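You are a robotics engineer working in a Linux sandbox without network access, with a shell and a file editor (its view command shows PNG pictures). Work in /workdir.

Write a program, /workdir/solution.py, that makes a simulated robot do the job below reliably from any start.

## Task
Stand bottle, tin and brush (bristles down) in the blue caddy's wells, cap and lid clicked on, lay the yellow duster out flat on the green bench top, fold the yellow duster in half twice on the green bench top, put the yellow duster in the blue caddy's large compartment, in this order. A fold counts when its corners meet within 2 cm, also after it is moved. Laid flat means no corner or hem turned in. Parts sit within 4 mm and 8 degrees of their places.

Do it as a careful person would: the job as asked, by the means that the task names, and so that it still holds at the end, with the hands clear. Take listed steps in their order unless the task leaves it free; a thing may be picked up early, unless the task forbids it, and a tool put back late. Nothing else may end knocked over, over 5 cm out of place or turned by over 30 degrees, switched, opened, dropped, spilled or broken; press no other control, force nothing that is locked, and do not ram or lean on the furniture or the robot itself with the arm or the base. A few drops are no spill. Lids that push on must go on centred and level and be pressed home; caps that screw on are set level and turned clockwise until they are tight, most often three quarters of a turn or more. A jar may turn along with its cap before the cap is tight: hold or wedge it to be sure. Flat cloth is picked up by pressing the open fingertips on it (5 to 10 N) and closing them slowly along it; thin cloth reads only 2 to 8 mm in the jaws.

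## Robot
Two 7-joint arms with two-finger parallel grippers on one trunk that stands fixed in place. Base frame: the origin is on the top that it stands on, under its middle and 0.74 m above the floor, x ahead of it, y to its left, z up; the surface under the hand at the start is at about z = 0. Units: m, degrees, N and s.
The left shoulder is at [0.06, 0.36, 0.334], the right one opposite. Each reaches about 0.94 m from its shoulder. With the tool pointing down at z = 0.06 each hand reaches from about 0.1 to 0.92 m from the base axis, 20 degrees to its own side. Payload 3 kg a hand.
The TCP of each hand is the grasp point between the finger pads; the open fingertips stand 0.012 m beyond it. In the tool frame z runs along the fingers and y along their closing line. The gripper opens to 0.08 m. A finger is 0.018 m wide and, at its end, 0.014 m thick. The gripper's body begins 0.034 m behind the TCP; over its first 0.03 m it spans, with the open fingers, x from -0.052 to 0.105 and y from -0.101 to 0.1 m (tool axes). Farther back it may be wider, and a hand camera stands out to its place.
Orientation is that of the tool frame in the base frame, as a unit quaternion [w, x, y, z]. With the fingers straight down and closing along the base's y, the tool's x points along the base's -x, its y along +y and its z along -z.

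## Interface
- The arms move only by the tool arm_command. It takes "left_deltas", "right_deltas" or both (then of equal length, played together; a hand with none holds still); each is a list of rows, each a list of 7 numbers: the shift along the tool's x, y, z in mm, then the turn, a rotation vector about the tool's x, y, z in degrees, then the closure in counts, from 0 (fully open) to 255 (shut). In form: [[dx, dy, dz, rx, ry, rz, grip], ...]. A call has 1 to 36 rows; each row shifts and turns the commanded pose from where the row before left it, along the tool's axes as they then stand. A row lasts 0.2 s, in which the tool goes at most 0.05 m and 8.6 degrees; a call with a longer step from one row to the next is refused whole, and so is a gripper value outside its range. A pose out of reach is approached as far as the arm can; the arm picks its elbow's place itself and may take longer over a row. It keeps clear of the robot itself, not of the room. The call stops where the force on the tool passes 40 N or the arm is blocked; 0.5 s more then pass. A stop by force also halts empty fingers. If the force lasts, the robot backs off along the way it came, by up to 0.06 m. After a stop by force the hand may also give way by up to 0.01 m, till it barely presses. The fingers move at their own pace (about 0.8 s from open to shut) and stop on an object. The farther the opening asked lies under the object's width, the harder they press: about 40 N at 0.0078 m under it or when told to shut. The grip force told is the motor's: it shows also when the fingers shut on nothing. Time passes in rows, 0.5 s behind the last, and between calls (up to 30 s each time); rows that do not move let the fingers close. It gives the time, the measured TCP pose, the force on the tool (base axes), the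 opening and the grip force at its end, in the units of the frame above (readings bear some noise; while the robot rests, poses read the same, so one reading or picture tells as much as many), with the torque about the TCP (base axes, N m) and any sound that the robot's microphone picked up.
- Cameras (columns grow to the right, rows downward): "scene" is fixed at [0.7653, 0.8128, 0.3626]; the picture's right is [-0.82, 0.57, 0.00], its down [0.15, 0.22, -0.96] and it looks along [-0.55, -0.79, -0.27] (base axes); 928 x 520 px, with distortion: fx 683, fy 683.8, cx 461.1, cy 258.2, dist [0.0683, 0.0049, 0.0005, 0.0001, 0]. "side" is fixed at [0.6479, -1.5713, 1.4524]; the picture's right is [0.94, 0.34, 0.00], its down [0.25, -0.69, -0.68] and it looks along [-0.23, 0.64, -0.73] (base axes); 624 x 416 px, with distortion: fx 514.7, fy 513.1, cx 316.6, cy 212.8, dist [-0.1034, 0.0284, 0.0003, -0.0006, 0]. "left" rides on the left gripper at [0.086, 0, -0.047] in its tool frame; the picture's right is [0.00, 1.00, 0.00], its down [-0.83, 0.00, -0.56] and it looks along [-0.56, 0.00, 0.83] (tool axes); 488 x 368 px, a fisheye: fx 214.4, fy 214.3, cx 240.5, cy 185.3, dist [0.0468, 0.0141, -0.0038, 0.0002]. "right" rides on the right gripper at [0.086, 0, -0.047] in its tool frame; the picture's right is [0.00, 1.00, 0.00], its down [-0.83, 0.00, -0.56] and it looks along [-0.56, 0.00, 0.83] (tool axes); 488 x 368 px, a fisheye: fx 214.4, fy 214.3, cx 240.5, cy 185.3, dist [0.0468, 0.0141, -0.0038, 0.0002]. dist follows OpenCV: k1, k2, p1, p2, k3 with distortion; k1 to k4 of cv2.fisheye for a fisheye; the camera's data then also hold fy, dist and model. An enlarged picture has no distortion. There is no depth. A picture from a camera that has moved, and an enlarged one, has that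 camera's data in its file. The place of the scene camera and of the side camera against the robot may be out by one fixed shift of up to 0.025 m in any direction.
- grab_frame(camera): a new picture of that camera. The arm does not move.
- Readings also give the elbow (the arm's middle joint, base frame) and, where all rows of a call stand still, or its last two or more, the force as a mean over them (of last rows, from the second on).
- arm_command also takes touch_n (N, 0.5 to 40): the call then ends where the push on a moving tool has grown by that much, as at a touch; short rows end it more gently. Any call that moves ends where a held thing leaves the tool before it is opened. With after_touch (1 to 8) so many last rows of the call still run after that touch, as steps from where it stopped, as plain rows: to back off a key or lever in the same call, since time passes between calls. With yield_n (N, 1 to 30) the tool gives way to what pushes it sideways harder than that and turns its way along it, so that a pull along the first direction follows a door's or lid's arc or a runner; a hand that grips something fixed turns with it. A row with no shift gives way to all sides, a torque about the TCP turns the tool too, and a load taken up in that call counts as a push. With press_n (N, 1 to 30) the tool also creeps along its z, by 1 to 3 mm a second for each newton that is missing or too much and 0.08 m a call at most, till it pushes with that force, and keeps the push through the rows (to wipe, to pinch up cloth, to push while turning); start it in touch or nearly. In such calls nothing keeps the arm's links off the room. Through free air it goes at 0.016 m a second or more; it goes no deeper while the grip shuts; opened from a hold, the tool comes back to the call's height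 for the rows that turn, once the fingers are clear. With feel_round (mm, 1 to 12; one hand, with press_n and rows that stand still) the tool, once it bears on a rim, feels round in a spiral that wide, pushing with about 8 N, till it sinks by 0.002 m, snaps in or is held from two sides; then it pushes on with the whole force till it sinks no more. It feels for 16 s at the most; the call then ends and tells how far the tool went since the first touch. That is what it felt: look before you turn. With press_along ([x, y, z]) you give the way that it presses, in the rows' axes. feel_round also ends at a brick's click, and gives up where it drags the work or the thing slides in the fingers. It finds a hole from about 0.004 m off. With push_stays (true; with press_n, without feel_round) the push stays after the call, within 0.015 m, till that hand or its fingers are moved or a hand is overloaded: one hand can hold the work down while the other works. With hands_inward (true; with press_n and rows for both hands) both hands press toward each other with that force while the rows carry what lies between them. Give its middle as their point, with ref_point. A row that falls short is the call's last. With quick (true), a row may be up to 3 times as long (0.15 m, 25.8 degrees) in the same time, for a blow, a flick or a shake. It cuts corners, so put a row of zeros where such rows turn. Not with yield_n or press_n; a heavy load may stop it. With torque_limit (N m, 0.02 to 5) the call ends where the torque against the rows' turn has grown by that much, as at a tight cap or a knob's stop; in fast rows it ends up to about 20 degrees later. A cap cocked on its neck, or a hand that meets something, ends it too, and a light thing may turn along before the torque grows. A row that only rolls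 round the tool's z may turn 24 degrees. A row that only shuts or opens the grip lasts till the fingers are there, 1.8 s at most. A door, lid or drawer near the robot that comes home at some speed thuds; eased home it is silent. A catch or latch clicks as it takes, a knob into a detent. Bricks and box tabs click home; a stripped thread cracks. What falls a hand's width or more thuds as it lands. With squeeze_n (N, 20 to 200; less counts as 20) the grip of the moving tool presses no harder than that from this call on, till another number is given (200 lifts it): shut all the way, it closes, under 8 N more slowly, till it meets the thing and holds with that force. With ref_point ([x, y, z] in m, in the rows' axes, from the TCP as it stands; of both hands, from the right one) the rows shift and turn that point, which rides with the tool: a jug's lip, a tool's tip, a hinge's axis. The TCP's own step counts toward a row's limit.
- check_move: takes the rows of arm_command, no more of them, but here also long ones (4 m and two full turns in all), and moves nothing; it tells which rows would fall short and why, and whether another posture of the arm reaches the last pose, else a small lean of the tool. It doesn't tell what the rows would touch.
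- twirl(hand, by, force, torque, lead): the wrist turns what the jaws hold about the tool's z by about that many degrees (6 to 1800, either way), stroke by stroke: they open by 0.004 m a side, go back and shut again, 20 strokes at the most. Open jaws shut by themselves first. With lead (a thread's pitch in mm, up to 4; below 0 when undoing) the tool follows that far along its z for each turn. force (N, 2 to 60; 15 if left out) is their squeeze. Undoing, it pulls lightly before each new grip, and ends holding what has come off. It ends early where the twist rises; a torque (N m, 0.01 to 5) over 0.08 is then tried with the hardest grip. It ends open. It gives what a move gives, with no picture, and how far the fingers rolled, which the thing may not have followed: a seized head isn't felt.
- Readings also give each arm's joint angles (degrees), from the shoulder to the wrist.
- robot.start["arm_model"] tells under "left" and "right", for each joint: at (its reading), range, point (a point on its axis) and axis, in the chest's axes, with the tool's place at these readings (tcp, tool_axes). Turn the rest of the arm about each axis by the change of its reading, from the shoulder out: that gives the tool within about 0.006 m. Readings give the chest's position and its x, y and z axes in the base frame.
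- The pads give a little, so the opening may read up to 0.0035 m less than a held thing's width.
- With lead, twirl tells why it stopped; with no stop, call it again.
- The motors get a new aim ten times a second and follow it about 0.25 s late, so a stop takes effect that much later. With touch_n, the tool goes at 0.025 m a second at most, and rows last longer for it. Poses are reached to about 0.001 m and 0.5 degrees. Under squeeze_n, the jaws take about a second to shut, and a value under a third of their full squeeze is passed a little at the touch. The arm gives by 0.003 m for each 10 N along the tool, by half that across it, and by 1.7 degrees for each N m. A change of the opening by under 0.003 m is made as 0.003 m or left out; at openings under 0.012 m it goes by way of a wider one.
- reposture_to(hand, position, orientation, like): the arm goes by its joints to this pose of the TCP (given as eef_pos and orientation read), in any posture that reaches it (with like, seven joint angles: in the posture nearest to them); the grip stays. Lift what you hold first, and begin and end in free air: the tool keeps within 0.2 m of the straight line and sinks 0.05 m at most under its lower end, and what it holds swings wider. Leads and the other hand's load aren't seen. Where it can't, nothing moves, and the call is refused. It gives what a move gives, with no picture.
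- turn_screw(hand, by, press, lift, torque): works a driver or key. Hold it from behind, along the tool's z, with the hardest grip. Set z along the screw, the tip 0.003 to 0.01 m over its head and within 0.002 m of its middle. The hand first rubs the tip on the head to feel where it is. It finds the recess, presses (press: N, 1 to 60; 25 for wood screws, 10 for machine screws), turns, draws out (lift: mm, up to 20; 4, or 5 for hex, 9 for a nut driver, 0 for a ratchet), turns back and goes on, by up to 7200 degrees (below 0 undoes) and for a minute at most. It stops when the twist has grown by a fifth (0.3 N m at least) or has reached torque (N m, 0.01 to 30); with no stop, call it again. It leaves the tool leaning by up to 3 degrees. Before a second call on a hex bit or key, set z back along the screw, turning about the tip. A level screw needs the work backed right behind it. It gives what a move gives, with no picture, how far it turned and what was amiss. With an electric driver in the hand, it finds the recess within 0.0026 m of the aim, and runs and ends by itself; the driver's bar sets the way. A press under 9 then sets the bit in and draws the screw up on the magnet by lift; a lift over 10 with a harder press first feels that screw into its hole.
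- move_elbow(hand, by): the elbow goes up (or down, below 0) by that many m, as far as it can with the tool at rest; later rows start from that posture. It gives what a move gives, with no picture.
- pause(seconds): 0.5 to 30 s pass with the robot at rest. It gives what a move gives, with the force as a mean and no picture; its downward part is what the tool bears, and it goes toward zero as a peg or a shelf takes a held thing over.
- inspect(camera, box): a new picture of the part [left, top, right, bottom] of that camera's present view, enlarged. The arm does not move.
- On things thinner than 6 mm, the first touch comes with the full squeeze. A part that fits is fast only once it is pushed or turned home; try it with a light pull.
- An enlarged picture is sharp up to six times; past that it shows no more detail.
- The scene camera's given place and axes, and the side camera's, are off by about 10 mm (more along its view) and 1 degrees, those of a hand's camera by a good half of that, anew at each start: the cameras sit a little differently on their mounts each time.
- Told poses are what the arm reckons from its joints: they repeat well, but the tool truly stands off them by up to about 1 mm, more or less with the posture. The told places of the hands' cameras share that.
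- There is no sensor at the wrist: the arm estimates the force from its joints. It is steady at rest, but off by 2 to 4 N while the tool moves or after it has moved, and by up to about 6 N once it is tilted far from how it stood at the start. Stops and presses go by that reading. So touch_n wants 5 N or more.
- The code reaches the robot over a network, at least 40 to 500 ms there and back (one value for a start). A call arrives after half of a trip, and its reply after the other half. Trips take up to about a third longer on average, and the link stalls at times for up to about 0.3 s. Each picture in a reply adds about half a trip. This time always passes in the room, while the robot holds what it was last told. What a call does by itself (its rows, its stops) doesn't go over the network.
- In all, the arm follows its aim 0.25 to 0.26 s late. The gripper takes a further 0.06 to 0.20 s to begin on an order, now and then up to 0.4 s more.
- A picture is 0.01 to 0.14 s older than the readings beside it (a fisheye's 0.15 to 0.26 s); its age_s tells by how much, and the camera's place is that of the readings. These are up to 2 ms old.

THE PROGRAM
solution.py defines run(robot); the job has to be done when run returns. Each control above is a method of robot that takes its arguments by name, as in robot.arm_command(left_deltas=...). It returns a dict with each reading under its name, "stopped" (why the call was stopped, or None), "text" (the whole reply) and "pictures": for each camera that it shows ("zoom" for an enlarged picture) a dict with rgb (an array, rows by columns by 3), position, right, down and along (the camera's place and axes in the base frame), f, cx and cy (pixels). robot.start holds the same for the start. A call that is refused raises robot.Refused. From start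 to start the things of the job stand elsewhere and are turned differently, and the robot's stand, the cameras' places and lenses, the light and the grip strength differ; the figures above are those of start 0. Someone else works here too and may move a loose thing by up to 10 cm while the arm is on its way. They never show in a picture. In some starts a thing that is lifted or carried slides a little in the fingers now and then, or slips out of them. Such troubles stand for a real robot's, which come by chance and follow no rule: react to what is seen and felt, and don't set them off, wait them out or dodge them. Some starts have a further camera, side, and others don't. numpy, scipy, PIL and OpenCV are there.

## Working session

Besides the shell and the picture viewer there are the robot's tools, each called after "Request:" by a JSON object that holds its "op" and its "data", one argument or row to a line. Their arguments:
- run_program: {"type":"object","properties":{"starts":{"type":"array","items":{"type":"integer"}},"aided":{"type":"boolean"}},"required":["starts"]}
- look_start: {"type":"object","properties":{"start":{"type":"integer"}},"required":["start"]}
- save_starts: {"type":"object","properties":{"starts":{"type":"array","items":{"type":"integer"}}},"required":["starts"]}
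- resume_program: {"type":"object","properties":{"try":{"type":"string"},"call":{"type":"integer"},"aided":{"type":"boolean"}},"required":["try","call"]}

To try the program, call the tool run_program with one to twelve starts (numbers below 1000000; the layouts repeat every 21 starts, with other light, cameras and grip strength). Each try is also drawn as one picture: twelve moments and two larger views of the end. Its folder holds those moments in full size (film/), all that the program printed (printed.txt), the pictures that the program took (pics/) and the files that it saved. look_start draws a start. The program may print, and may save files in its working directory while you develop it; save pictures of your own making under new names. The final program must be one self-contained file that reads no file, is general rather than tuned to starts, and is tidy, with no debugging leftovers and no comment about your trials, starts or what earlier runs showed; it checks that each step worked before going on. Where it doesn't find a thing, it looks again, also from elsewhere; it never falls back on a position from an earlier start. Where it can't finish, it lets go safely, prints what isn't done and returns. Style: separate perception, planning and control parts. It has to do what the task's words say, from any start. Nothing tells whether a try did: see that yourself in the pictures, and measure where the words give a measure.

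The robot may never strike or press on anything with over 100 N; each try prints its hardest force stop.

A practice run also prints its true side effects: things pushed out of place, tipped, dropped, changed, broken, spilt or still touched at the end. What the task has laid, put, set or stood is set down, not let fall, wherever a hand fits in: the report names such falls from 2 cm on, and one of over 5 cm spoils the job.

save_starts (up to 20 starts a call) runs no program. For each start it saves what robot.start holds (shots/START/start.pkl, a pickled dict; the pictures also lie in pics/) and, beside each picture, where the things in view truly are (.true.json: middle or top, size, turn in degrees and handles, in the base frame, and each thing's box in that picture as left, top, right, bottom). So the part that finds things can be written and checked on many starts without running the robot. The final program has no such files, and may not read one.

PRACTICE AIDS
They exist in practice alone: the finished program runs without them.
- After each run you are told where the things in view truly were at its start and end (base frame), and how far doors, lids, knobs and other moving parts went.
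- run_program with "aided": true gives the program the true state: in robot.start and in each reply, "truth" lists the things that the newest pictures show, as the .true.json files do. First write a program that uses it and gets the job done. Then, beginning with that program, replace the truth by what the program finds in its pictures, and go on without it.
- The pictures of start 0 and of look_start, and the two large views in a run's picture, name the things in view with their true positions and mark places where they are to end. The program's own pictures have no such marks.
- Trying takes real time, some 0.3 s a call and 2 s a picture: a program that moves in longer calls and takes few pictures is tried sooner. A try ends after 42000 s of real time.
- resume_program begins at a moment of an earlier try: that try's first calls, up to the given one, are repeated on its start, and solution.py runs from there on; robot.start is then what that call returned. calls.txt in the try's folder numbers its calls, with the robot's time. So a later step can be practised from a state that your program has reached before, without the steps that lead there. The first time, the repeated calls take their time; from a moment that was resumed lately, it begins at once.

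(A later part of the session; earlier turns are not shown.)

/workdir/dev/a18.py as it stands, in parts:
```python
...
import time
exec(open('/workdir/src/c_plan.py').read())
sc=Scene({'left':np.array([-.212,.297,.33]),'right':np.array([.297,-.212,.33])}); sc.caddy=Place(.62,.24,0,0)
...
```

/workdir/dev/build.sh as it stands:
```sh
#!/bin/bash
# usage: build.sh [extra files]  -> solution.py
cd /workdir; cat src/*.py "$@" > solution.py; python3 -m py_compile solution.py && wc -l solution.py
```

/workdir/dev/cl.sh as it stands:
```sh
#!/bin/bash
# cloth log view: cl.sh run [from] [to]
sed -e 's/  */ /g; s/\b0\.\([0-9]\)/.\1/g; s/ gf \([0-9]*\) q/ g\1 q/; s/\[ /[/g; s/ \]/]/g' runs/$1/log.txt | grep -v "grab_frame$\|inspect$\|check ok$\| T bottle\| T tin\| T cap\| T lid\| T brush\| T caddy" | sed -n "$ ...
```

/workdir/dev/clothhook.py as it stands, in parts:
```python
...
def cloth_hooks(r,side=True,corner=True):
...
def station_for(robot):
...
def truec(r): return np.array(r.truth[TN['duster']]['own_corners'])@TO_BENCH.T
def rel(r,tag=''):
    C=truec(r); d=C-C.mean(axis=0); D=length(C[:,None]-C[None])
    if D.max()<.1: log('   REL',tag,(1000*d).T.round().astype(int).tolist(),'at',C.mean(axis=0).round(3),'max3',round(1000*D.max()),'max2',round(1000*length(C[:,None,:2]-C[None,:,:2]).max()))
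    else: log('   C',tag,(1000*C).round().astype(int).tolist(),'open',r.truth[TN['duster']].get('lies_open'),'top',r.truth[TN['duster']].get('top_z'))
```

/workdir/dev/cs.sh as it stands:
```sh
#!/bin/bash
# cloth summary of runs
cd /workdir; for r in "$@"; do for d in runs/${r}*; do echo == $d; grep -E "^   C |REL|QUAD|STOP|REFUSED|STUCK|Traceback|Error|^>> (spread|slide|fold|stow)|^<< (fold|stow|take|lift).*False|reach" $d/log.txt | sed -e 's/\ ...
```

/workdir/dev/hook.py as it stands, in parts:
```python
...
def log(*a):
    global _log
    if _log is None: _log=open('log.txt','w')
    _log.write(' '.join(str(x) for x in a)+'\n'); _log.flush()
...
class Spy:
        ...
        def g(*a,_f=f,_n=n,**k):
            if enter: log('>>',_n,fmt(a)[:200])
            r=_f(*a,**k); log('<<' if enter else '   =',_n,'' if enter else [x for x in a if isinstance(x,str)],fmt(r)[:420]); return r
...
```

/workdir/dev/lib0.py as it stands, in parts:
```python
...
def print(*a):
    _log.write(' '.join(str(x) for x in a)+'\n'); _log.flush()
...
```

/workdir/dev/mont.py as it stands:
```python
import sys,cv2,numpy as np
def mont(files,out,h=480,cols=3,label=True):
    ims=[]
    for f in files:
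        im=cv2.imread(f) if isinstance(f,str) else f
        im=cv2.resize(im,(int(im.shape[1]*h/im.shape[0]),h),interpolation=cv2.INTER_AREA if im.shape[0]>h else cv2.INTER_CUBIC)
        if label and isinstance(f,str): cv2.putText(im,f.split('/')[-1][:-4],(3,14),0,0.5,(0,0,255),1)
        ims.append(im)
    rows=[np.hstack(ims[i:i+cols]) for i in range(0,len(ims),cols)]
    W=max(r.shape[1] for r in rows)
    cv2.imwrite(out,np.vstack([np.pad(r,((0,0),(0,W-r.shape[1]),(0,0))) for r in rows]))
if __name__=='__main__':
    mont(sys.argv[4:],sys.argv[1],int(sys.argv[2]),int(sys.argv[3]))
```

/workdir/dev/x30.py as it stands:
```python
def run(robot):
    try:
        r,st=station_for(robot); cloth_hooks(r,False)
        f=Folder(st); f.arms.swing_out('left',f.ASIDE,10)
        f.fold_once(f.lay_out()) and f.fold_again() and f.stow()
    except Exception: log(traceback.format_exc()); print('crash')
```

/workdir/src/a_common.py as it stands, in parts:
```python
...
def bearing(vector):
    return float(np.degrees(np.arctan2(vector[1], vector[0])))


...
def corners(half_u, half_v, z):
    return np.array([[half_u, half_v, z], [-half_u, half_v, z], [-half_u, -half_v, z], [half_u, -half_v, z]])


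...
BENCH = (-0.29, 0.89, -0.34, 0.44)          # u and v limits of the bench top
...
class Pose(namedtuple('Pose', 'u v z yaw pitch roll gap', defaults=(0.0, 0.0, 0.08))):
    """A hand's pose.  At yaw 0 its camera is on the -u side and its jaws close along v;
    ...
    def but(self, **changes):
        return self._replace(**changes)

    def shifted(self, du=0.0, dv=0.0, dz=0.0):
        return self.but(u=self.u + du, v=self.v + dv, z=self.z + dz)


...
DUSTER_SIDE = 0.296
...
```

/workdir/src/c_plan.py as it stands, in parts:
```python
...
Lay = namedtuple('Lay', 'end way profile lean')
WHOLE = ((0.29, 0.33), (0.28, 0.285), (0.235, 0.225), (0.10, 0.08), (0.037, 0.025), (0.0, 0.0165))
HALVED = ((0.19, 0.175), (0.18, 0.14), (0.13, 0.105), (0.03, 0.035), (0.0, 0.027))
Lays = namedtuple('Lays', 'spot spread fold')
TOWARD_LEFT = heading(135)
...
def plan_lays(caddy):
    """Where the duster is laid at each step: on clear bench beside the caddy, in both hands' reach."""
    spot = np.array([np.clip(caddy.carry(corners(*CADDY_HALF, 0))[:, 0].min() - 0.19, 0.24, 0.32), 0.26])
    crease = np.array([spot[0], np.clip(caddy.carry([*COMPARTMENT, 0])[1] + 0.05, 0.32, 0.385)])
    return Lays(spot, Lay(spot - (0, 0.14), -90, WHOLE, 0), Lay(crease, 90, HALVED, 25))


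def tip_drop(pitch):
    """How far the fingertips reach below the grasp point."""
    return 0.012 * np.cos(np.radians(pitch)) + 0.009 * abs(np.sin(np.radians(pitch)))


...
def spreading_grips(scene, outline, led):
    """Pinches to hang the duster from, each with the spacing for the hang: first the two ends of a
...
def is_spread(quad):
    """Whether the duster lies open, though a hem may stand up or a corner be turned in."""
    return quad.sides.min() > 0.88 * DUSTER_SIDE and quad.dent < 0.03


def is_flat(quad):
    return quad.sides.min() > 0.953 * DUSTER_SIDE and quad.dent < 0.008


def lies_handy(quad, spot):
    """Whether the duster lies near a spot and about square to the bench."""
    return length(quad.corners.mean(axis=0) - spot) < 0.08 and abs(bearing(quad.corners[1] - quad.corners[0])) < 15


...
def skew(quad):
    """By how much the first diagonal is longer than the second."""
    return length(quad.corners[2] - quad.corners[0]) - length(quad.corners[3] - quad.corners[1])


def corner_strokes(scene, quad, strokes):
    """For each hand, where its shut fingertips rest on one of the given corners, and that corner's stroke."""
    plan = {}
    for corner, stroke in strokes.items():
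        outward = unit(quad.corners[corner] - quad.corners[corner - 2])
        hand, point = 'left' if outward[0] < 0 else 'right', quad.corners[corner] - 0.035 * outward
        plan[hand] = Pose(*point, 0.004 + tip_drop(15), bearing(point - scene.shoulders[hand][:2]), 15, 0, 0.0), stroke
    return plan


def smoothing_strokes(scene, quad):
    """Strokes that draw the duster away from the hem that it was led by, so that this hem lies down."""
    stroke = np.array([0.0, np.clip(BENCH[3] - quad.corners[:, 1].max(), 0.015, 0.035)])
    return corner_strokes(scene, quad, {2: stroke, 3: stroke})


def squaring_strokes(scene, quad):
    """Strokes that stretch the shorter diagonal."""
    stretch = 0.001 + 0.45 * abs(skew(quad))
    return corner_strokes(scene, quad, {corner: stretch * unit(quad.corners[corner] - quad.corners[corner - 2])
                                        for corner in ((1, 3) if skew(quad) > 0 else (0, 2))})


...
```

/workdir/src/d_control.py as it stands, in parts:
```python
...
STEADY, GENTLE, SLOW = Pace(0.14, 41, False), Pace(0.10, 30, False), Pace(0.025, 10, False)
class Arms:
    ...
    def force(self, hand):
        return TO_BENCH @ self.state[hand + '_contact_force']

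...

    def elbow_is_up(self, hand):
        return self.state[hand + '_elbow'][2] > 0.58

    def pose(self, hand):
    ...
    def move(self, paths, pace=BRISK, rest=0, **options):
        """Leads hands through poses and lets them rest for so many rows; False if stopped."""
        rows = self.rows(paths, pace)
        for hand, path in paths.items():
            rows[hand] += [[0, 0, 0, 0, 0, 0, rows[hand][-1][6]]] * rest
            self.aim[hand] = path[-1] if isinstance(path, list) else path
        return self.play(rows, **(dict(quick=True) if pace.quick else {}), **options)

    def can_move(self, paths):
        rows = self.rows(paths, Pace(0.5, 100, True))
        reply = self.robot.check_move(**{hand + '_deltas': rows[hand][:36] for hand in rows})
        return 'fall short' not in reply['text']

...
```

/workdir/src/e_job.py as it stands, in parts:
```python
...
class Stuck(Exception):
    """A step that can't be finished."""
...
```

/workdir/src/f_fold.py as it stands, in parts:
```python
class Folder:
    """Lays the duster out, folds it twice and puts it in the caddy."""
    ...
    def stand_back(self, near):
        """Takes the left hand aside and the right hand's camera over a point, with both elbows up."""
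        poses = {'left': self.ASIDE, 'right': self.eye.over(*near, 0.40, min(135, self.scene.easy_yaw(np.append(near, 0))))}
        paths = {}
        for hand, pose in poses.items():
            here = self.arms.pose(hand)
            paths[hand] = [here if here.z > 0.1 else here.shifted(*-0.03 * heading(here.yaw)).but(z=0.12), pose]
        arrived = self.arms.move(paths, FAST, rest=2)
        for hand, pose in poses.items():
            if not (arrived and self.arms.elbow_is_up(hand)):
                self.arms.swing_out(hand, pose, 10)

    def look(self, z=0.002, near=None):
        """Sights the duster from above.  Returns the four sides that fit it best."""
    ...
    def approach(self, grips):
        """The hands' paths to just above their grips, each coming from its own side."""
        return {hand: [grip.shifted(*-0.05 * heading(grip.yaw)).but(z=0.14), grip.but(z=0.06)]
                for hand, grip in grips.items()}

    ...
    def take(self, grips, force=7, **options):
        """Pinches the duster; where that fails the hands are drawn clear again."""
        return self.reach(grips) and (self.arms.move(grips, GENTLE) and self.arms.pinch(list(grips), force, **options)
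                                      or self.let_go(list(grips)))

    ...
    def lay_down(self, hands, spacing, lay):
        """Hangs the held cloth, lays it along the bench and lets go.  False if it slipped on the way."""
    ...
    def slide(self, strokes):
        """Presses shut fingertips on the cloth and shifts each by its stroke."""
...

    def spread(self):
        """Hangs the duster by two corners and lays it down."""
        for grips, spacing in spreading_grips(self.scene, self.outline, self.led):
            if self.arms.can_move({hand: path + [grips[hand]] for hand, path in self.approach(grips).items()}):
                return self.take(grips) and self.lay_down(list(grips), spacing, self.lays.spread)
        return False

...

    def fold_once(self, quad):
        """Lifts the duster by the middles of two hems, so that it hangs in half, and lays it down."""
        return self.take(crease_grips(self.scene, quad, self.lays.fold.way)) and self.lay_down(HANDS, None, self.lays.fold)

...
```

```bash
cd /workdir && python3 - <<'E'
p='src/c_plan.py'; s=open(p).read()
s=s.replace("Lays = namedtuple('Lays', 'spot spread fold')","Lays = namedtuple('Lays', 'spot spreads fold')")
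s=s.replace("""    return Lays(spot, Lay(spot - (0, 0.14), -90, WHOLE, 0), Lay(crease, 90, HALVED, 25))""",
"""    return Lays(spot, (Lay(spot + (0, 0.135), 90, WHOLE, 0), Lay(spot - (0, 0.135), -90, WHOLE, 0)),
                Lay(crease, 90, HALVED, 25))""")
s=s.replace("quad.sides.min() > 0.88 * DUSTER_SIDE and quad.dent < 0.03","quad.sides.min() > 0.84 * DUSTER_SIDE and quad.dent < 0.02")
s=s.replace("""        plan[hand] = Pose(*point, 0.004 + tip_drop(15), bearing(point - scene.shoulders[hand][:2]), 15, 0, 0.0), stroke
""","""        away, pitch = point - scene.shoulders[hand][:2], 5 if hand == 'left' else 15
        plan[hand] = Pose(*point, 0.004 + tip_drop(pitch), bearing(away), pitch, 0, 0.0), stroke
""")
a=s.index("def smoothing_strokes"); b=s.index("def squaring_strokes")
s=s[:a]+'''def smoothing_strokes(scene, quad, led):
    """Strokes that draw the duster away from the hem that it was led by, so that this hem unrolls."""
    room = BENCH[3] + 0.005 - quad.corners[:, 1].max() if led[1] < 0 else np.inf
    stroke = -led * min(0.018 + DUSTER_SIDE - quad.sides.min(), 0.06, max(room, 0.01))
    return corner_strokes(scene, quad, {corner: stroke for corner in np.argsort(quad.corners @ led)[:2]})


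'''+s[b:]
open(p,'w').write(s)
p='src/f_fold.py'; s=open(p).read()
a=s.index("    def spread(self):"); b=s.index("    def fold_once")
s=s[:a]+'''    def spread(self, lay, misses):
        """Hangs the duster by two corners and lays it down; after a miss, by other corners."""
        options = list(spreading_grips(self.scene, self.outline, self.led))
        for grips, spacing in options[misses % len(options):]:
            if self.arms.can_move({hand: path + [grips[hand]] for hand, path in self.approach(grips).items()}):
                return self.take(grips) and self.lay_down(list(grips), spacing, lay)
        return False

    def lay_out(self):
        """Spreads the duster till it lies flat and square.  Returns its sides."""
        spreads, misses, strokes = 0, 0, 1
        for _ in range(18):
            quad = self.look()
            handy = lies_handy(quad, self.lays.spot)
            if handy and strokes == 0 and is_spread(quad):
                self.slide(smoothing_strokes(self.scene, quad, self.led))
                strokes += 1
            elif handy and is_flat(quad):
                if abs(skew(quad)) < 0.007 or strokes > 3:
                    return quad
                self.slide(squaring_strokes(self.scene, quad))
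                strokes += 1
            elif self.spread(self.lays.spreads[spreads % 2], misses // 2):
                spreads, misses, strokes = spreads + 1, 0, 0
            else:
                misses += 1
        raise Stuck('the duster could not be laid flat')

'''+s[b:]
s=s.replace("self.arms.elbow_is_up(hand)","self.arms.stands_easy(hand)")
open(p,'w').write(s)
p='src/d_control.py'; s=open(p).read()
s=s.replace("""    def elbow_is_up(self, hand):
        return self.state[hand + '_elbow'][2] > 0.58
""","""    def stands_easy(self, hand):
        \"\"\"Whether the elbow is up and the upper arm untwisted, which keeps the arms apart.\"\"\"
        return self.state[hand + '_elbow'][2] > 0.58 and abs(self.state[hand + '_joint angles'][2]) < 22
""")
open(p,'w').write(s)
E
sed -i 's/    except Exception: log(traceback.format_exc()); print(.crash.)/    except Stuck as e: log("STUCK",e); print(e)\n&/' dev/x30.py
sed -i 's/range(18)/range(int(os.environ.get("NLAY",10)))/' src/f_fold.py; bash dev/build.sh dev/hook.py dev/clothhook.py dev/x30.py; sed -i 's/range(int(os.environ.get("NLAY",10)))/range(18)/' src/f_fold.py
```

```text
1615 solution.py
```

Request:
{"op": "run_program", "data": {
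  "starts": [12,13],
  "aided": true
}}

```text
start 12: the program ran to its end; ended at 94 s after 48 calls; force stops 1, the hardest at 40 N; side effects: none; picture: runs/061_start12/film.png
truly, at the start (base frame, m): spray bottle middle [0.048, 0.15, 0.051], turned 135.0 degrees; polish tin middle [0.132, 0.185, 0.025], turned 135.0 degrees; grille brush middle [0.235, 0.289, 0.025], turned 135.0 degrees; teal cap middle [0.105, 0.107, 0.02], turned 135.0 degrees; red lid middle [0.189, 0.242, 0.014], turned 135.0 degrees; yellow duster middle [0.354, -0.015, 0.019], its own corners [[0.332, -0.123, 0.001], [0.287, -0.022, 0.001], [0.302, -0.011, 0.013], [0.46, -0.025, 0.001]], 25% lying open; green bench top top [0.247, -0.177, 0.0], turned 135.0 degrees; blue caddy's large compartment top [0.636, -0.24, 0.004], turned 135.0 degrees; blue caddy middle [0.608, -0.269, 0.013], turned 135.0 degrees
truly, at the end (base frame, m): spray bottle middle [0.048, 0.15, 0.051], turned 135.0 degrees; polish tin middle [0.132, 0.185, 0.025], turned 135.0 degrees; grille brush middle [0.235, 0.289, 0.025], turned 135.0 degrees; teal cap middle [0.105, 0.107, 0.02], turned 135.0 degrees; red lid middle [0.189, 0.242, 0.014], turned 135.0 degrees; yellow duster middle [0.392, -0.048, 0.002], its own corners [[0.597, -0.055, 0.001], [0.392, -0.252, 0.001], [0.184, -0.047, 0.001], [0.396, 0.157, 0.001]], 96% lying open; green bench top top [0.247, -0.177, 0.0], turned 135.0 degrees; blue caddy's large compartment top [0.636, -0.24, 0.004], turned 135.0 degrees; blue caddy middle [0.608, -0.269, 0.013], turned 135.0 degrees; care kit board middle [0.153, 0.207, 0.004], turned 135.0 degrees; panel kit board middle [0.405, -0.238, -0.186], turned 135.0 degrees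; brown postal box inner wall middle [0.068, 0.231, -0.193], turned to 0.0 degrees (shut 90.0, open 0.0); release cover middle [0.458, -0.263, -0.329], turned 135.0 degrees; release body middle [0.437, -0.242, -0.33], turned 135.0 degrees; red scrap tray middle [0.25, -0.083, -0.348], turned 135.0 degrees; repair board middle [0.437, -0.27, -0.362], turned 135.0 degrees
truly, parts that move: brown postal box inner wall turns from 90 (shut) to 0 (open) degrees: 0 at the start, 0 to 0 on the way, 0 at the end

start 13: the program ran to its end; ended at 202 s after 96 calls; force stops 1, the hardest at 40 N; side effects: none; picture: runs/061_start13/film.png
truly, at the start (base frame, m): spray bottle middle [0.029, 0.163, 0.051], turned 135.0 degrees; polish tin middle [0.113, 0.199, 0.025], turned 135.0 degrees; grille brush middle [0.216, 0.303, 0.025], turned 135.0 degrees; teal cap middle [0.086, 0.121, 0.02], turned 135.0 degrees; red lid middle [0.169, 0.256, 0.014], turned 135.0 degrees; yellow duster middle [0.354, -0.015, 0.019], its own corners [[0.332, -0.123, 0.001], [0.287, -0.022, 0.001], [0.302, -0.011, 0.013], [0.46, -0.025, 0.001]], 25% lying open; green bench top top [0.248, -0.177, 0.0], turned 135.0 degrees; blue caddy's large compartment top [0.636, -0.24, 0.004], turned 135.0 degrees; blue caddy middle [0.608, -0.269, 0.013], turned 135.0 degrees
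truly, at the end (base frame, m): spray bottle middle [0.029, 0.163, 0.051], turned 135.0 degrees; polish tin middle [0.113, 0.199, 0.025], turned 135.0 degrees; grille brush middle [0.216, 0.303, 0.025], turned 135.0 degrees; teal cap middle [0.086, 0.121, 0.02], turned 135.0 degrees; red lid middle [0.169, 0.256, 0.014], turned 135.0 degrees; yellow duster middle [0.636, -0.244, 0.008], its own corners [[0.549, -0.241, 0.018], [0.536, -0.233, 0.02], [0.534, -0.236, 0.006], [0.539, -0.236, 0.005]], 27% lying open; green bench top top [0.248, -0.177, 0.0], turned 135.0 degrees; blue caddy's large compartment top [0.636, -0.24, 0.004], turned 135.0 degrees; blue caddy middle [0.608, -0.269, 0.013], turned 135.0 degrees; panel kit board middle [0.405, -0.238, -0.186], turned 135.0 degrees; care kit board middle [0.134, 0.221, 0.004], turned 135.0 degrees; camera module middle [0.525, -0.464, -0.169], turned 135.0 degrees
```

```bash
cd /workdir; bash dev/cs.sh 061
```

```text
== runs/061_start12
   C  [[322, 148, 1], [218, 187, 1], [221, 206, 13], [343, 308, 1]] open 0.25 top 0.068
   QUAD [189. 160. 112. 131.] dent 57 skew -10
>> spread
   C  [[456, 416, 1], [455, 134, 1], [160, 129, 1], [171, 412, 6]] open 0.94 top 0.017
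   QUAD [291. 280. 284. 279.] dent 7 skew 15
>> slide
   C  [[455, 393, 1], [454, 100, 1], [162, 94, 1], [161, 386, 1]] open 0.98 top 0.009
   QUAD [289. 290. 292. 287.] dent 5 skew 10
>> slide
   C  [[456, 392, 1], [457, 99, 1], [161, 95, 1], [159, 391, 1]] open 0.99 top 0.008
   QUAD [293. 291. 293. 291.] dent 4 skew 2
>> fold_once
     STOP stopped in row 6 (left hand): the force on the tool passed its limit at 40 N (the readings are from 
<< take  False
<< fold_once  False
46 90.0 s arm_command
== runs/061_start13
   C  [[322, 148, 1], [218, 187, 1], [221, 206, 13], [343, 308, 1]] open 0.25 top 0.068
   QUAD [191. 160. 112. 131.] dent 59 skew -10
>> spread
   C  [[457, 404, 1], [431, 129, 1], [136, 151, 1], [200, 412, 12]] open 0.92 top 0.021
   QUAD [293. 275. 267. 271.] dent 18 skew 26
>> slide
   C  [[456, 375, 3], [430, 83, 1], [139, 105, 1], [180, 390, 17]] open 0.98 top 0.017
   QUAD [290. 291. 281. 290.] dent 10 skew 15
>> spread
     STOP stopped in row 5 (right hand): the force on the tool passed its limit at 40 N (the readings are from
   C  [[471, 390, 3], [461, 100, 6], [174, 105, 6], [196, 385, 18]] open 0.98 top 0.018
   QUAD [291. 289. 280. 284.] dent 13 skew 12
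>> slide
   C  [[471, 426, 2], [471, 133, 5], [175, 132, 1], [190, 421, 15]] open 1.0 top 0.015
   QUAD [296. 291. 287. 288.] dent 5 skew 4
>> fold_once
>> fold_again
   C  [[470, 200, 1], [467, 194, 2], [170, 193, 6], [187, 210, 1]] open 0.49 top 0.016
   QUAD [297. 140. 303. 145.] dent 4 skew 1
>> stow
   REL  [[-6, -8, -1, 15], [3, -6, -8, 11], [7, 6, -7, -7]] at [0.17  0.201 0.008] max3 32 max2 29
   QUAD [144. 150. 144. 144.] dent 4 skew 2
     STOP stopped in row 7 (right hand): the held thing left the tool; the commanded pose is now the measured 
   REL  [[10, -5, -4, -1], [4, 0, -4, 0], [6, 8, -6, -7]] at [0.549 0.214 0.012] max3 20 max2 16
   QUAD [145. 145. 141. 144.] dent 6 skew -4
94 200.2 s arm_command
```

```bash
cd /workdir && bash dev/cl.sh 061_start12 | sed -e 's/ w[0-9]* / /' | grep -v "T duster" | cut -c1-200 | tail -22; echo; bash dev/cl.sh 061_start13 | sed -e 's/ w[0-9]* / /' | grep -v "T duster" | cut -c1-170 | sed -n '13,200p' | grep -v "^<<\|duster_is_gone"; python3 dev/mont.py my/m1.png 390 4 $(ls runs/061_start13/pics/*zoom.png | tail -n +5 | head -12)
```

```text
<< slide None
 #39 t78.3 l [.0991 .5388 .2211] [-34.8 .1 -.1] F [0. 1. -1.] gap .0798 g0 q [-6 -17 14 155 6 42 -77]
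 #39 t78.3 r [.261 .2911 .3263] [133.7 20.2 .1] F [0. -1. 1.] gap .0801 g0 q [78 3 -25 114 -11 80 -32]
 #40 t80.2 swing r [.2621 .2908 .3261] [133.6 20.1 .2] F [-0. -1. 1.] gap .0801 g0 q [58 3 -4 114 -12 80 -32]
 C [[456, 392, 1], [457, 99, 1], [161, 95, 1], [159, 391, 1]] open .99 top .008
 QUAD [[.161, .096], [.454, .1], [.451, .391], [.158, .387]] sides [293. 291. 293. 291.] dent 4 skew 2
>> fold_once (., ([[.1611 .0956] [.4538 .1] [.4513 .3907] [.1581 .3866]], [.2927 .2908 .2932 .291], .0038))
>> take (., {right:(.4315, .2420, .0160, 180.8301, 0, .0000, .0400), left:(.1806, .2384, .0174, .8301, 10, .0000, .0400)})
 #43 t83.6 l [.181 .2384 .0595] [.6 9.9 .1] F [-1. -1. 1.] gap .0399 g0 q [8 19 40 148 -23 29 25]
 #43 t83.6 r [.4306 .2413 .0592] [-179. -.3 -.1] F [0. -1. 0.] gap .0399 g0 q [32 20 -3 142 4 19 -111]
 = duster_is_gone [] False
 #45 t85.5 l [.1806 .2387 .0171] [1.1 9.9 -.3] F [-0. -0. 1.] gap .0399 g0 q [16 26 30 146 -33 25 32]
 #45 t85.5 r [.4322 .2423 .016] [-179. .2 .2] F [1. -1. 0.] gap .0399 g0 q [32 27 -2 140 4 13 -110]
 #46 t90.0 l [.1808 .2388 .0159] [1. 9.9 -.1] F [-1. -0. 2.] gap .0213 g0 q [16 26 30 146 -33 24 32]
 #46 t90.0 r [.4326 .2437 .0141] [-179. .2 .1] F [1. -1. 2.] gap .0213 g0 q [32 28 -2 139 4 13 -110]
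 STOP stopped in row 6 (left hand): the force on the tool passed its limit at 40 N (the readings are from 
 #47 t91.5 l [.1808 .2386 .0164] [1. 9.9 -.1] F [-1. -0. 1.] gap .0 g0 q [16 26 30 146 -33 24 32]
 #47 t91.5 r [.4325 .2436 .0143] [-179.2 .2 .1] F [1. -1. 1.] gap .0027 g5 q [32 28 -2 139 4 13 -110]
 #48 t93.6 l [.1881 .2382 .0604] [1. 9.8 -.1] F [-1. -1. -0.] gap .0339 g0 q [9 19 39 147 -23 30 25]
 #48 t93.6 r [.433 .2432 .059] [-179.2 .2 .1] F [1. -0. -0.] gap .0339 g0 q [32 20 -3 141 3 19 -109]
<< take False
<< fold_once False

>> take (., {right:(.3256, .1609, .0174, 70.8016, 10, .0000, .0600), left:(.3234, .3010, .0167, -121.3009, -5, .0000, .0500)})
 #19 t34.0 l [.3236 .3017 .0601] [-121.3 -5. 0.] F [-0. -1. -0.] gap .05 g0 q [18 29 24 127 -15 30 -113]
 #19 t34.0 r [.326 .1624 .0588] [70.8 9.7 -.3] F [1. -0. -1.] gap .06 g0 q [66 13 -23 153 19 26 0]
 #21 t36.3 l [.3241 .3009 .0169] [-121.3 -5. 0.] F [-1. -0. 1.] gap .05 g0 q [17 36 24 125 -23 26 -108]
 #21 t36.3 r [.3255 .1613 .0171] [70.9 10.1 .3] F [1. -0. -0.] gap .06 g0 q [62 21 -17 150 27 21 -6]
 #22 t41.0 l [.3249 .3007 .0147] [-120.9 -4.8 -.2] F [-0. 0. 6.] gap .0152 g0 q [17 37 24 125 -24 26 -107]
 #22 t41.0 r [.3258 .1611 .0153] [70.6 10.1 -.2] F [1. -1. 8.] gap .0152 g0 q [61 21 -16 150 28 20 -7]
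 #23 t42.7 l [.3246 .3009 .0147] [-121.2 -4.7 -0.] F [0. -0. 4.] gap .0028 g42 q [17 37 24 125 -24 26 -107]
 #23 t42.7 r [.3251 .1607 .0154] [70.5 9.8 -.2] F [0. -0. 5.] gap .0018 g42 q [61 21 -16 151 28 20 -7]
 #24 t48.0 l [.1927 .1051 .3281] [-.2 4.9 .2] F [4. 1. 1.] gap .0028 g42 q [9 -26 55 133 24 70 5]
 #24 t48.0 r [.4411 .1068 .3294] [-179.8 .4 -.4] F [-4. 1. -2.] gap .0018 g42 q [72 -51 -45 150 -35 74 -84]
 #25 t52.6 l [.1916 .3953 .017] [0. 4.9 .2] F [3. -2. 0.] gap .0028 g42 q [-7 28 30 144 -45 22 19]
 #25 t52.6 r [.441 .3958 .0168] [180. -0. .1] F [-3. -1. -1.] gap .0018 g42 q [159 -68 -121 103 -72 56 -65]
 #26 t54.8 l [.1938 .3955 .0607] [0. 5.4 .2] F [-1. -1. -1.] gap .0336 g0 q [-14 20 40 147 -34 27 11]
 #26 t54.8 r [.4431 .3957 .0626] [180. -.1 .2] F [1. 0. -1.] gap .0338 g0 q [157 -64 -117 105 -68 59 -66]
 #27 t57.6 l [.099 .5394 .2205] [-34.7 .1 -.5] F [-0. -1. -1.] gap .0798 g0 q [-23 -19 31 155 14 42 -83]
 #27 t57.6 r [.2114 .2937 .3261] [135.1 20.1 -.3] F [2. -2. -1.] gap .0798 g0 q [164 -30 -94 109 -34 91 -9]
 #28 t59.6 swing l [.1004 .5399 .2198] [-35.1 -.2 -.1] F [-1. 1. 1.] gap .0798 g0 q [2 -16 6 155 2 41 -75]
 #29 t63.3 swing r [.2116 .2942 .3264] [135.1 20. -.2] F [0. -1. 0.] gap .0798 g0 q [80 5 -22 111 -9 81 -30]
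 C [[457, 404, 1], [431, 129, 1], [136, 151, 1], [200, 412, 12]] open .92 top .021
 QUAD [[.137, .149], [.429, .129], [.451, .403], [.184, .416]] sides [293. 275. 267. 271.] dent 18 skew 26
>> slide (., {right:((.4063, .1554, .0179, 73.4491, 15, 0, .0000), [-0. -.0469]), left:((.1644, .1713, .0167, -18.4562, 5, 0, .0000), [-0. -.0469])})
 #32 t67.5 l [.1639 .1711 .0605] [-18.4 4.9 .1] F [-1. -2. -0.] gap .0 g32 q [25 16 34 152 -25 22 18]
 #32 t67.5 r [.4066 .1554 .0598] [73.4 14.7 .2] F [1. -0. -1.] gap .0 g31 q [60 16 -29 148 14 34 -10]
 #33 t70.6 l [.1639 .1247 .0387] [-18.4 5.2 .1] F [-0. -0. -1.] gap .0 g32 q [34 22 29 147 -30 21 28]
 #33 t70.6 r [.406 .1097 .0397] [73.6 15. -.2] F [1. 1. -2.] gap .0 g30 q [58 15 -27 155 17 27 -14]
 #34 t73.6 l [.1001 .5404 .2214] [-34.9 -0. -.2] F [-1. -1. -0.] gap .08 g0 q [1 -16 6 155 3 42 -75]
 #34 t73.6 r [.2501 .3194 .3264] [134.9 20. -.2] F [2. -3. -1.] gap .08 g0 q [78 8 -26 108 -8 81 -35]
 #35 t74.9 swing r [.2493 .3193 .3263] [134.9 20. -.1] F [1. -2. -2.] gap .08 g0 q [79 8 -26 108 -8 81 -35]
 C [[456, 375, 3], [430, 83, 1], [139, 105, 1], [180, 390, 17]] open .98 top .017
 QUAD [[.138, .103], [.428, .084], [.452, .374], [.171, .391]] sides [290. 291. 281. 290.] dent 10 skew 15
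>> spread (., ([.3177 .125], -90, ((.2900, .3300), (.2800, .2850), (.2350, .2250), (.1000, .0800), (.0370, .0250), (.0000, .0165)), 0), 0)
>> take (., {right:(.3889, .0984, .0179, 176.2423, 15, .0000, .0500), left:(.1791, .1122, .0167, -3.7577, 5, .0000, .0500)})
 #39 t79.7 l [.1777 .1118 .0597] [-4.1 5.3 0.] F [-1. -1. 0.] gap .05 g0 q [28 21 36 145 -26 25 39]
 #39 t79.7 r [.3897 .0984 .0596] [176.1 15.2 .2] F [1. -1. -1.] gap .05 g0 q [60 8 -35 164 -62 12 -45]
 #41 t81.9 l [.1796 .1121 .0168] [-3.5 4.9 -0.] F [-1. -1. 1.] gap .05 g0 q [36 28 27 142 -35 20 46]
 #41 t81.9 r [.3885 .0989 .0181] [176.5 14.8 -.1] F [0. -1. 2.] gap .05 g0 q [64 21 -38 159 -69 1 -35]
 #42 t87.0 l [.179 .1122 .0145] [-3.6 5. -.3] F [-0. -0. 0.] gap .036 g0 q [36 28 27 142 -35 20 46]
 #42 t87.0 r [.3898 .0986 .0166] [176.5 14.5 .5] F [1. -1. 0.] gap .036 g0 q [66 23 -40 158 -72 -1 -32]
 STOP stopped in row 5 (right hand): the force on the tool passed its limit at 40 N (the readings are from
 #43 t88.7 l [.1793 .1123 .0163] [-3.6 4.9 -.2] F [0. 0. -1.] gap .0022 g42 q [36 28 27 142 -35 20 46]
 #43 t88.7 r [.3898 .099 .0153] [176.5 14.6 .4] F [2. 1. 1.] gap .0022 g42 q [65 23 -40 158 -72 -1 -32]
 #44 t92.7 l [.2109 .4153 .3296] [0. 5. .1] F [-0. -0. -0.] gap .0022 g42 q [4 -17 24 135 6 66 -21]
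 #44 t92.7 r [.4242 .4151 .329] [179.9 -15. -0.] F [-0. 0. -1.] gap .0022 g42 q [61 22 -37 93 28 76 -118]
 #45 t97.4 l [.2104 .1249 .0161] [0. 5. .1] F [-0. 0. 1.] gap .0022 g42 q [36 30 25 139 -30 22 42]
 #45 t97.4 r [.4261 .1247 .0198] [179.9 -14.9 -.1] F [-1. 2. 6.] gap .0022 g42 q [53 21 -25 151 60 27 -164]
 #46 t100.0 l [.214 .1252 .06] [0. 5.1 -.3] F [-0. 0. -1.] gap .0342 g0 q [31 23 32 140 -24 27 38]
 #46 t100.0 r [.4366 .1245 .0613] [180. -15. -.4] F [-0. -1. -2.] gap .0342 g0 q [56 12 -32 154 46 29 -153]
 #47 t102.9 l [.1003 .5404 .219] [-34.9 -.2 .1] F [0. -1. -1.] gap .0796 g0 q [2 -16 5 155 2 41 -75]
 #47 t102.9 r [.2498 .2812 .3272] [135. 19.8 .4] F [2. 0. -1.] gap .08 g0 q [54 1 1 116 -12 79 -31]
 C [[471, 390, 3], [461, 100, 6], [174, 105, 6], [196, 385, 18]] open .98 top .018
 QUAD [[.171, .104], [.461, .099], [.467, .388], [.187, .388]] sides [291. 289. 280. 284.] dent 13 skew 12
>> slide (., {right:((.4417, .3639, .0179, 75.9031, 15, 0, .0000), [-0. .0342]), left:((.2113, .3625, .0167, 8.8059, 5, 0, .0000), [-0. .0342])})
 #50 t106.7 l [.2111 .3618 .0597] [8.7 5.4 -.2] F [-1. -0. 1.] gap .0 g32 q [10 18 24 146 -18 24 13]
 #50 t106.7 r [.4417 .3643 .0593] [75.9 15.4 .1] F [1. -1. -1.] gap .0 g32 q [39 39 -9 103 7 54 -4]
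 #51 t109.7 l [.2109 .3974 .0394] [8.7 4.7 -0.] F [-1. -1. -1.] gap .0 g32 q [8 22 20 144 -22 21 12]
 #51 t109.7 r [.4408 .3974 .0394] [76. 14.7 -.2] F [2. -1. -2.] gap .0 g32 q [39 45 -8 94 7 56 -4]
 #52 t112.3 l [.0998 .5399 .22] [-35. 0. -0.] F [1. -1. -1.] gap .08 g0 q [-4 -16 12 155 5 42 -76]
 #52 t112.3 r [.2768 .2937 .3272] [132.3 20. -.1] F [1. -1. -2.] gap .08 g0 q [49 3 2 114 -12 80 -32]
 C [[471, 426, 2], [471, 133, 5], [175, 132, 1], [190, 421, 15]] open 1.0 top .015
 QUAD [[.175, .131], [.47, .132], [.467, .423], [.18, .419]] sides [296. 291. 287. 288.] dent 5 skew 4
>> fold_once (., ([[.1749 .1309] [.4704 .1316] [.4666 .4231] [.1799 .419]], [.2955 .2914 .2867 .2881], .0055))
>> take (., {right:(.4475, .2742, .0160, 180.4691, 0, .0000, .0400), left:(.1984, .2721, .0167, .4691, 5, .0000, .0400)})
 #55 t116.2 l [.1993 .2714 .061] [.5 5.1 -.1] F [-1. -1. -0.] gap .04 g0 q [11 17 33 149 -24 23 21]
 #55 t116.2 r [.4475 .2737 .0599] [-179.6 .1 -.2] F [-0. 0. 0.] gap .04 g0 q [25 23 2 135 -3 22 -106]
 #57 t118.5 l [.1984 .2721 .0157] [.5 5.1 -.1] F [0. 0. 0.] gap .04 g0 q [18 25 23 146 -34 18 29]
 #57 t118.5 r [.4479 .2751 .0162] [-179.5 0. .3] F [0. -0. -1.] gap .04 g0 q [25 30 2 133 -4 17 -105]
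 #58 t123.7 l [.1988 .2727 .0143] [.3 4.9 0.] F [-1. -2. 7.] gap .0146 g0 q [18 26 23 146 -34 18 28]
 #58 t123.7 r [.448 .276 .0137] [-179.7 -0. .4] F [-0. 0. 7.] gap .0146 g0 q [25 31 2 132 -4 17 -105]
 #59 t125.3 l [.1981 .2731 .0145] [.4 4.7 .1] F [-0. -0. 3.] gap .0028 g9 q [19 26 22 146 -35 18 29]
 #59 t125.3 r [.4481 .2757 .0138] [-179.8 .2 .4] F [0. 0. 4.] gap .0022 g41 q [25 31 2 133 -4 16 -104]
 #60 t129.2 l [.1919 .1386 .1739] [.4 5.1 25.2] F [-1. -0. -1.] gap .0028 g8 q [14 -3 47 148 45 41 -22]
 #60 t129.2 r [.4453 .1389 .1735] [-179.6 -.1 -25.3] F [2. -0. -1.] gap .0022 g42 q [21 0 4 142 -9 62 -104]
 #61 t133.3 l [.1911 .3289 .0274] [0. 4.5 25.2] F [-1. -1. -1.] gap .0028 g7 q [4 24 29 146 28 26 -40]
 #61 t133.3 r [.444 .3296 .0272] [-179.9 .4 -25.1] F [1. -2. -0.] gap .0022 g42 q [27 42 5 102 -11 61 -97]
 #62 t135.6 l [.1949 .349 .0678] [0. 4.6 25.1] F [-1. -2. -1.] gap .0336 g0 q [2 17 29 146 27 34 -40]
 #62 t135.6 r [.4439 .3475 .0689] [-179.9 .4 -25.1] F [2. -1. -2.] gap .0342 g0 q [27 40 5 98 -10 67 -97]
>> fold_again (.)
 #63 t138.4 l [.1008 .5397 .2213] [-35.2 .1 -.2] F [-0. -2. -0.] gap .08 g0 q [-11 -17 19 154 8 42 -79]
 #63 t138.4 r [.2785 .3239 .3257] [131.9 19.9 .2] F [2. -1. 0.] gap .0798 g0 q [42 8 9 108 -13 81 -31]
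 C [[470, 200, 1], [467, 194, 2], [170, 193, 6], [187, 210, 1]] open .49 top .016
 QUAD [[.169, .19], [.465, .195], [.468, .335], [.165, .335]] sides [297. 140. 303. 145.] dent 4 skew 1
 = strip_end [] [[.4669 .2125] [.4685 .3225]]
>> take (., {right:(.4519, .2124, .0187, 90.4065, 5, -2.7000, .0420), left:(.4535, .3223, .0187, -89.5935, -5, 2.7000, .0420)}, 9)
 #66 t143.3 l [.4533 .3218 .0595] [-89.6 -5.2 2.8] F [-0. -1. -1.] gap .042 g0 q [5 55 44 94 -40 52 -71]
 #66 t143.3 r [.4516 .2115 .0592] [90.4 5.1 -2.7] F [-1. -1. -0.] gap .0418 g0 q [30 18 -5 142 5 25 -25]
 #68 t145.6 l [.4532 .3225 .019] [-89.8 -5.2 2.8] F [-1. -0. 0.] gap .042 g0 q [6 60 43 92 -44 50 -70]
 #68 t145.6 r [.4516 .2132 .0194] [90.5 5.1 -2.7] F [-0. -0. -1.] gap .0418 g0 q [29 25 -3 140 6 20 -26]
 #69 t148.6 l [.4415 .3219 .0145] [-89.8 -4.6 2.4] F [3. -1. 10.] gap .0144 g0 q [5 59 42 95 -45 48 -69]
 #69 t148.6 r [.4394 .2145 .014] [90.5 4.7 -2.8] F [5. -1. 10.] gap .0152 g0 q [30 26 -2 141 7 19 -25]
 #70 t150.3 l [.4361 .3215 .0147] [-89.6 -4.6 2.3] F [2. -1. 7.] gap .0068 g8 q [4 58 42 97 -45 47 -68]
 #70 t150.3 r [.434 .2143 .0143] [90.4 4.5 -2.6] F [2. 1. 6.] gap .0042 g42 q [30 26 -2 141 7 18 -24]
 = strip_end [] [[.1662 .2083] [.1643 .3233]]
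>> lift_end (., {left:(.4361, .3215, .0147, -89.6153, -4.6287, 2.3094, .0000), right:(.4340, .2143, .0143, 90.3749, 4.4963, -2.6265, .0000)}, {left:((.4314, .3213, .0300,
 #71 t152.2 l [.4084 .3207 .0553] [-89.6 -4.8 2.5] F [1. -2. -1.] gap .006 g5 q [-1 51 46 106 -43 47 -68]
 #71 t152.2 r [.4071 .2122 .0568] [90.7 4.9 -2.6] F [1. 3. -2.] gap .004 g42 q [34 17 -3 145 5 24 -20]
 = cloth_lies_at [] False
 #73 t155.8 l [.2641 .317 .0959] [-87.8 -4.8 .6] F [0. -1. -0.] gap .0036 g42 q [-22 30 58 139 -40 32 -64]
 #73 t155.8 r [.2648 .2102 .0944] [91.7 4.8 -1.] F [0. -0. -2.] gap .004 g42 q [46 9 4 149 1 27 1]
 = strip_end [] [[.1682 .2133] [.168 .3398]]
 #75 t158.4 l [.2017 .3208 .026] [-88.4 -4.6 -.3] F [1. -1. 4.] gap .0036 g42 q [-13 32 42 146 -57 19 -54]
 #75 t158.4 r [.2014 .214 .0261] [91.6 4.3 .2] F [0. 1. 2.] gap .004 g42 q [53 22 4 144 -3 18 13]
 #76 t164.4 l [.1769 .3205 .0582] [-88.4 -4.5 -.1] F [-1. -1. -1.] gap .0 g32 q [-23 24 51 153 -48 19 -61]
 #76 t164.4 r [.1775 .2123 .0586] [91.9 4.4 .3] F [1. -1. -3.] gap .0 g33 q [55 17 5 145 -2 22 15]
>> stow (.)
 #77 t167.1 l [.1001 .5399 .2204] [-34.9 -.1 .2] F [0. -1. -1.] gap .08 g0 q [-112 33 116 152 -39 51 -44]
 #77 t167.1 r [.2729 .3101 .3268] [132.5 19.9 .1] F [2. -2. -1.] gap .0794 g0 q [48 6 4 110 -12 81 -32]
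 #78 t171.7 swing l [.1001 .5395 .2199] [-34.9 .1 .1] F [0. 0. -1.] gap .08 g0 q [2 -16 6 155 2 42 -74]
 REL [[-6, -8, -1, 15], [3, -6, -8, 11], [7, 6, -7, -7]] at [.17 .201 .008] max3 32 max2 29
 QUAD [[.159, .192], [.303, .195], [.298, .345], [.155, .336]] sides [144. 150. 144. 144.] dent 4 skew 2
 #81 t175.8 r [.1293 .2538 .1259] [132.8 20. -.2] F [2. -0. -1.] gap .0794 g0 q [60 19 7 124 -11 56 -13]
 = in_compartment [] False
>> take (., {right:(.2899, .3105, .0210, 91.8914, 0, -2.7000, .0380)}, 8)
 #84 t179.7 r [.291 .311 .061] [91.8 -.1 -2.5] F [-0. -1. -0.] gap .038 g0 q [45 24 0 132 6 24 -6]
 #86 t181.9 r [.2893 .3098 .0206] [91.8 0. -2.9] F [-0. -1. 0.] gap .038 g0 q [46 31 0 130 9 19 -9]
 #87 t184.5 r [.2787 .3118 .0153] [91.9 -.2 -2.7] F [1. -1. 0.] gap .0136 g2 q [47 32 0 130 8 18 -8]
 STOP stopped in row 7 (right hand): the held thing left the tool; the commanded pose is now the measured 
 #88 t186.2 r [.2742 .311 .0164] [91.7 -.2 -2.8] F [2. 1. 3.] gap .008 g35 q [48 31 0 130 8 18 -7]
 #89 t192.0 r [.6773 .3123 .0361] [91.8 5. -24.9] F [-1. -0. -1.] gap .0032 g16 q [3 53 3 81 13 68 -50]
 #90 t194.3 r [.6959 .3173 .0767] [91.6 5.1 -24.8] F [0. -1. -2.] gap .0342 g0 q [2 51 3 77 12 73 -49]
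 #91 t196.5 l [.0993 .5402 .2201] [-34.8 .1 .1] F [-1. 0. -1.] gap .08 g0 q [2 -16 6 155 2 42 -74]
 #91 t196.5 r [.6047 .3417 .3267] [102. 19.9 -.2] F [2. -1. 1.] gap .08 g0 q [21 26 -1 81 -11 89 -36]
 REL [[10, -5, -4, -1], [4, 0, -4, 0], [6, 8, -6, -7]] at [.549 .214 .012] max3 20 max2 16
 QUAD [[.541, .213], [.685, .197], [.695, .342], [.555, .356]] sides [145. 145. 141. 144.] dent 6 skew -4
 #94 t200.2 r [.5428 .2906 .1263] [101.9 19.9 .4] F [-0. -1. -0.] gap .08 g0 q [22 27 0 112 -14 59 -26]
 = in_compartment [] True
```

View /workdir/my/m1.png

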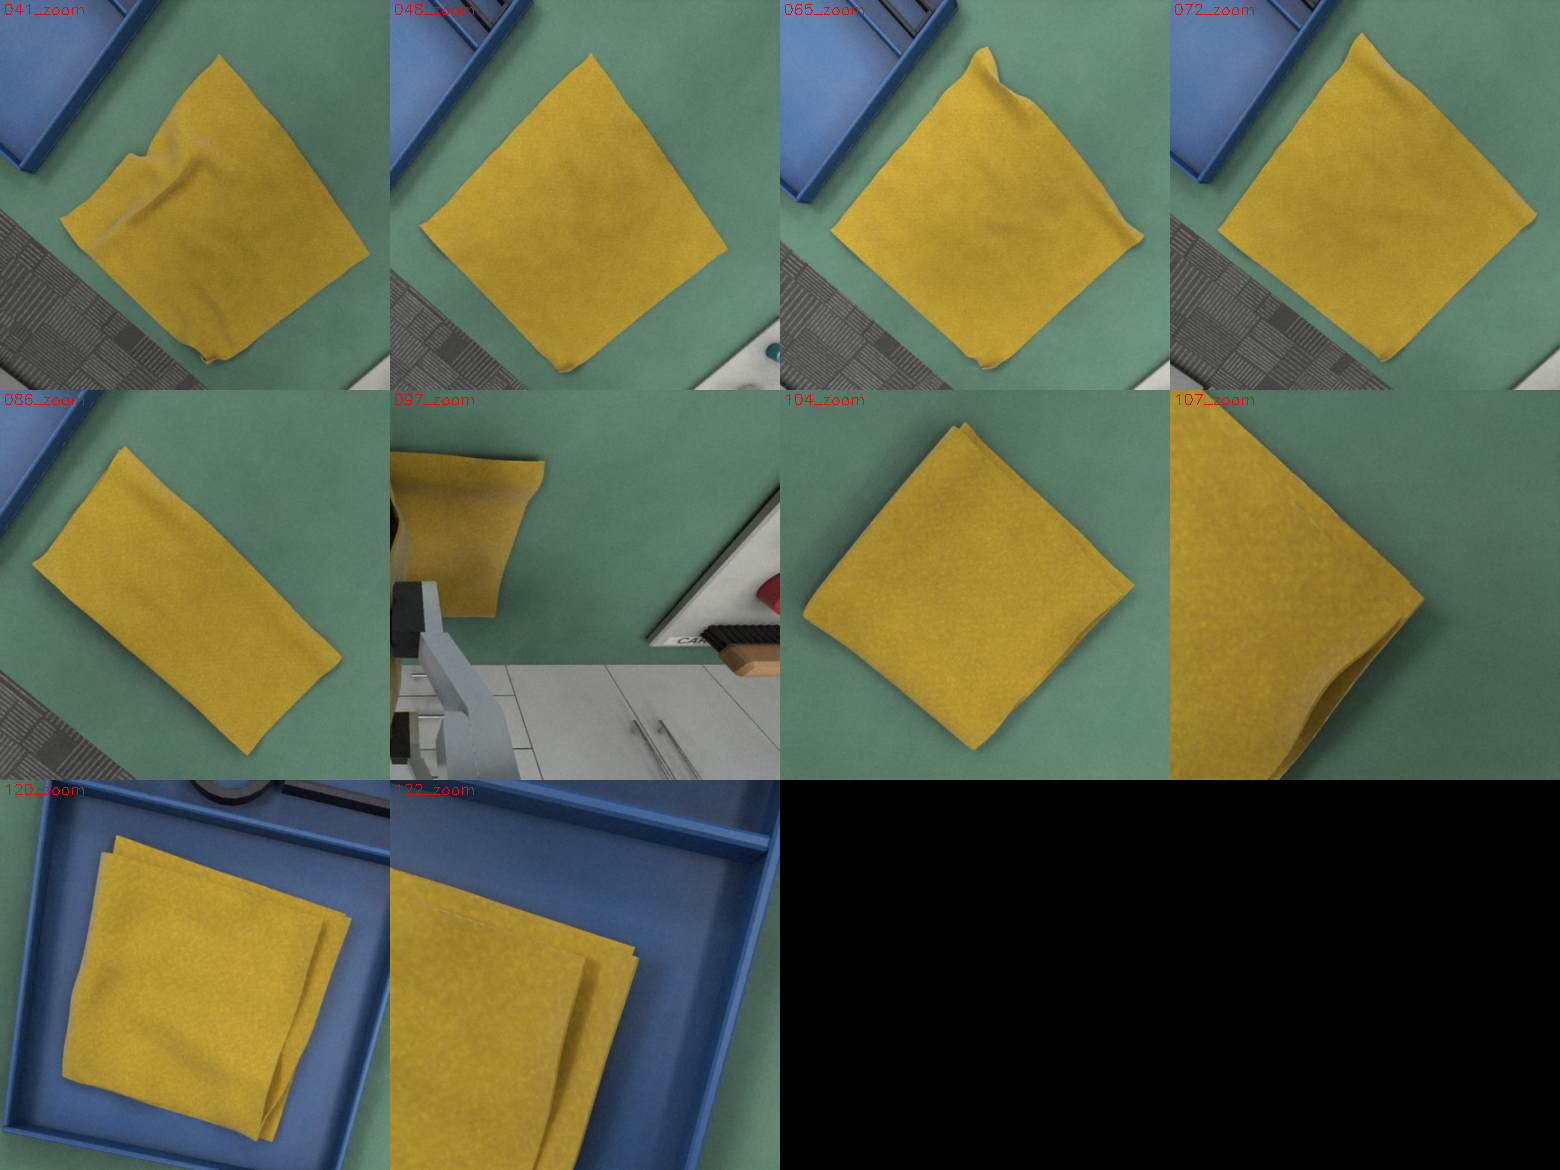

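```bash
cd /workdir
cat > dev/x62.py <<'E'
def tipdrag(f,r,p,ztip,d,yaw=90):
    A=f.arms; g=Pose(p[0],p[1],ztip+.012,yaw,0,0,0.0)
    A.move({'right':[g.but(z=.05),g.shifted(dz=.004),g,g]},GENTLE); F=A.force('right')[2]
    A.move({'right':[g.shifted(*np.array(d)*s) for s in (.33,.66,1,1)]+[g.shifted(*d).but(z=.05)]},GENTLE); rel(r,'drag z%.4f F%.1f'%(ztip,F))
def run(robot):
    try:
        r,st=station_for(robot); cloth_hooks(r,False,False); f=Folder(st); A=f.arms; rel(r)
        for z in (.012,.0105,.009):
            c=truec(r)[0,:2]; tipdrag(f,r,c+(.035,.015),z,(-.012,0))
        f.look(.012,np.array([.62,.28]))
    except Exception: log(traceback.format_exc()); print('crash')
E
bash dev/build.sh dev/hook.py dev/clothhook.py dev/x62.py; tail -4 runs/061_start13/calls.txt
```

```text
1619 solution.py
93 197.7 s inspect
94 200.2 s arm_command
95 200.7 s inspect
96 201.5 s grab_frame
```

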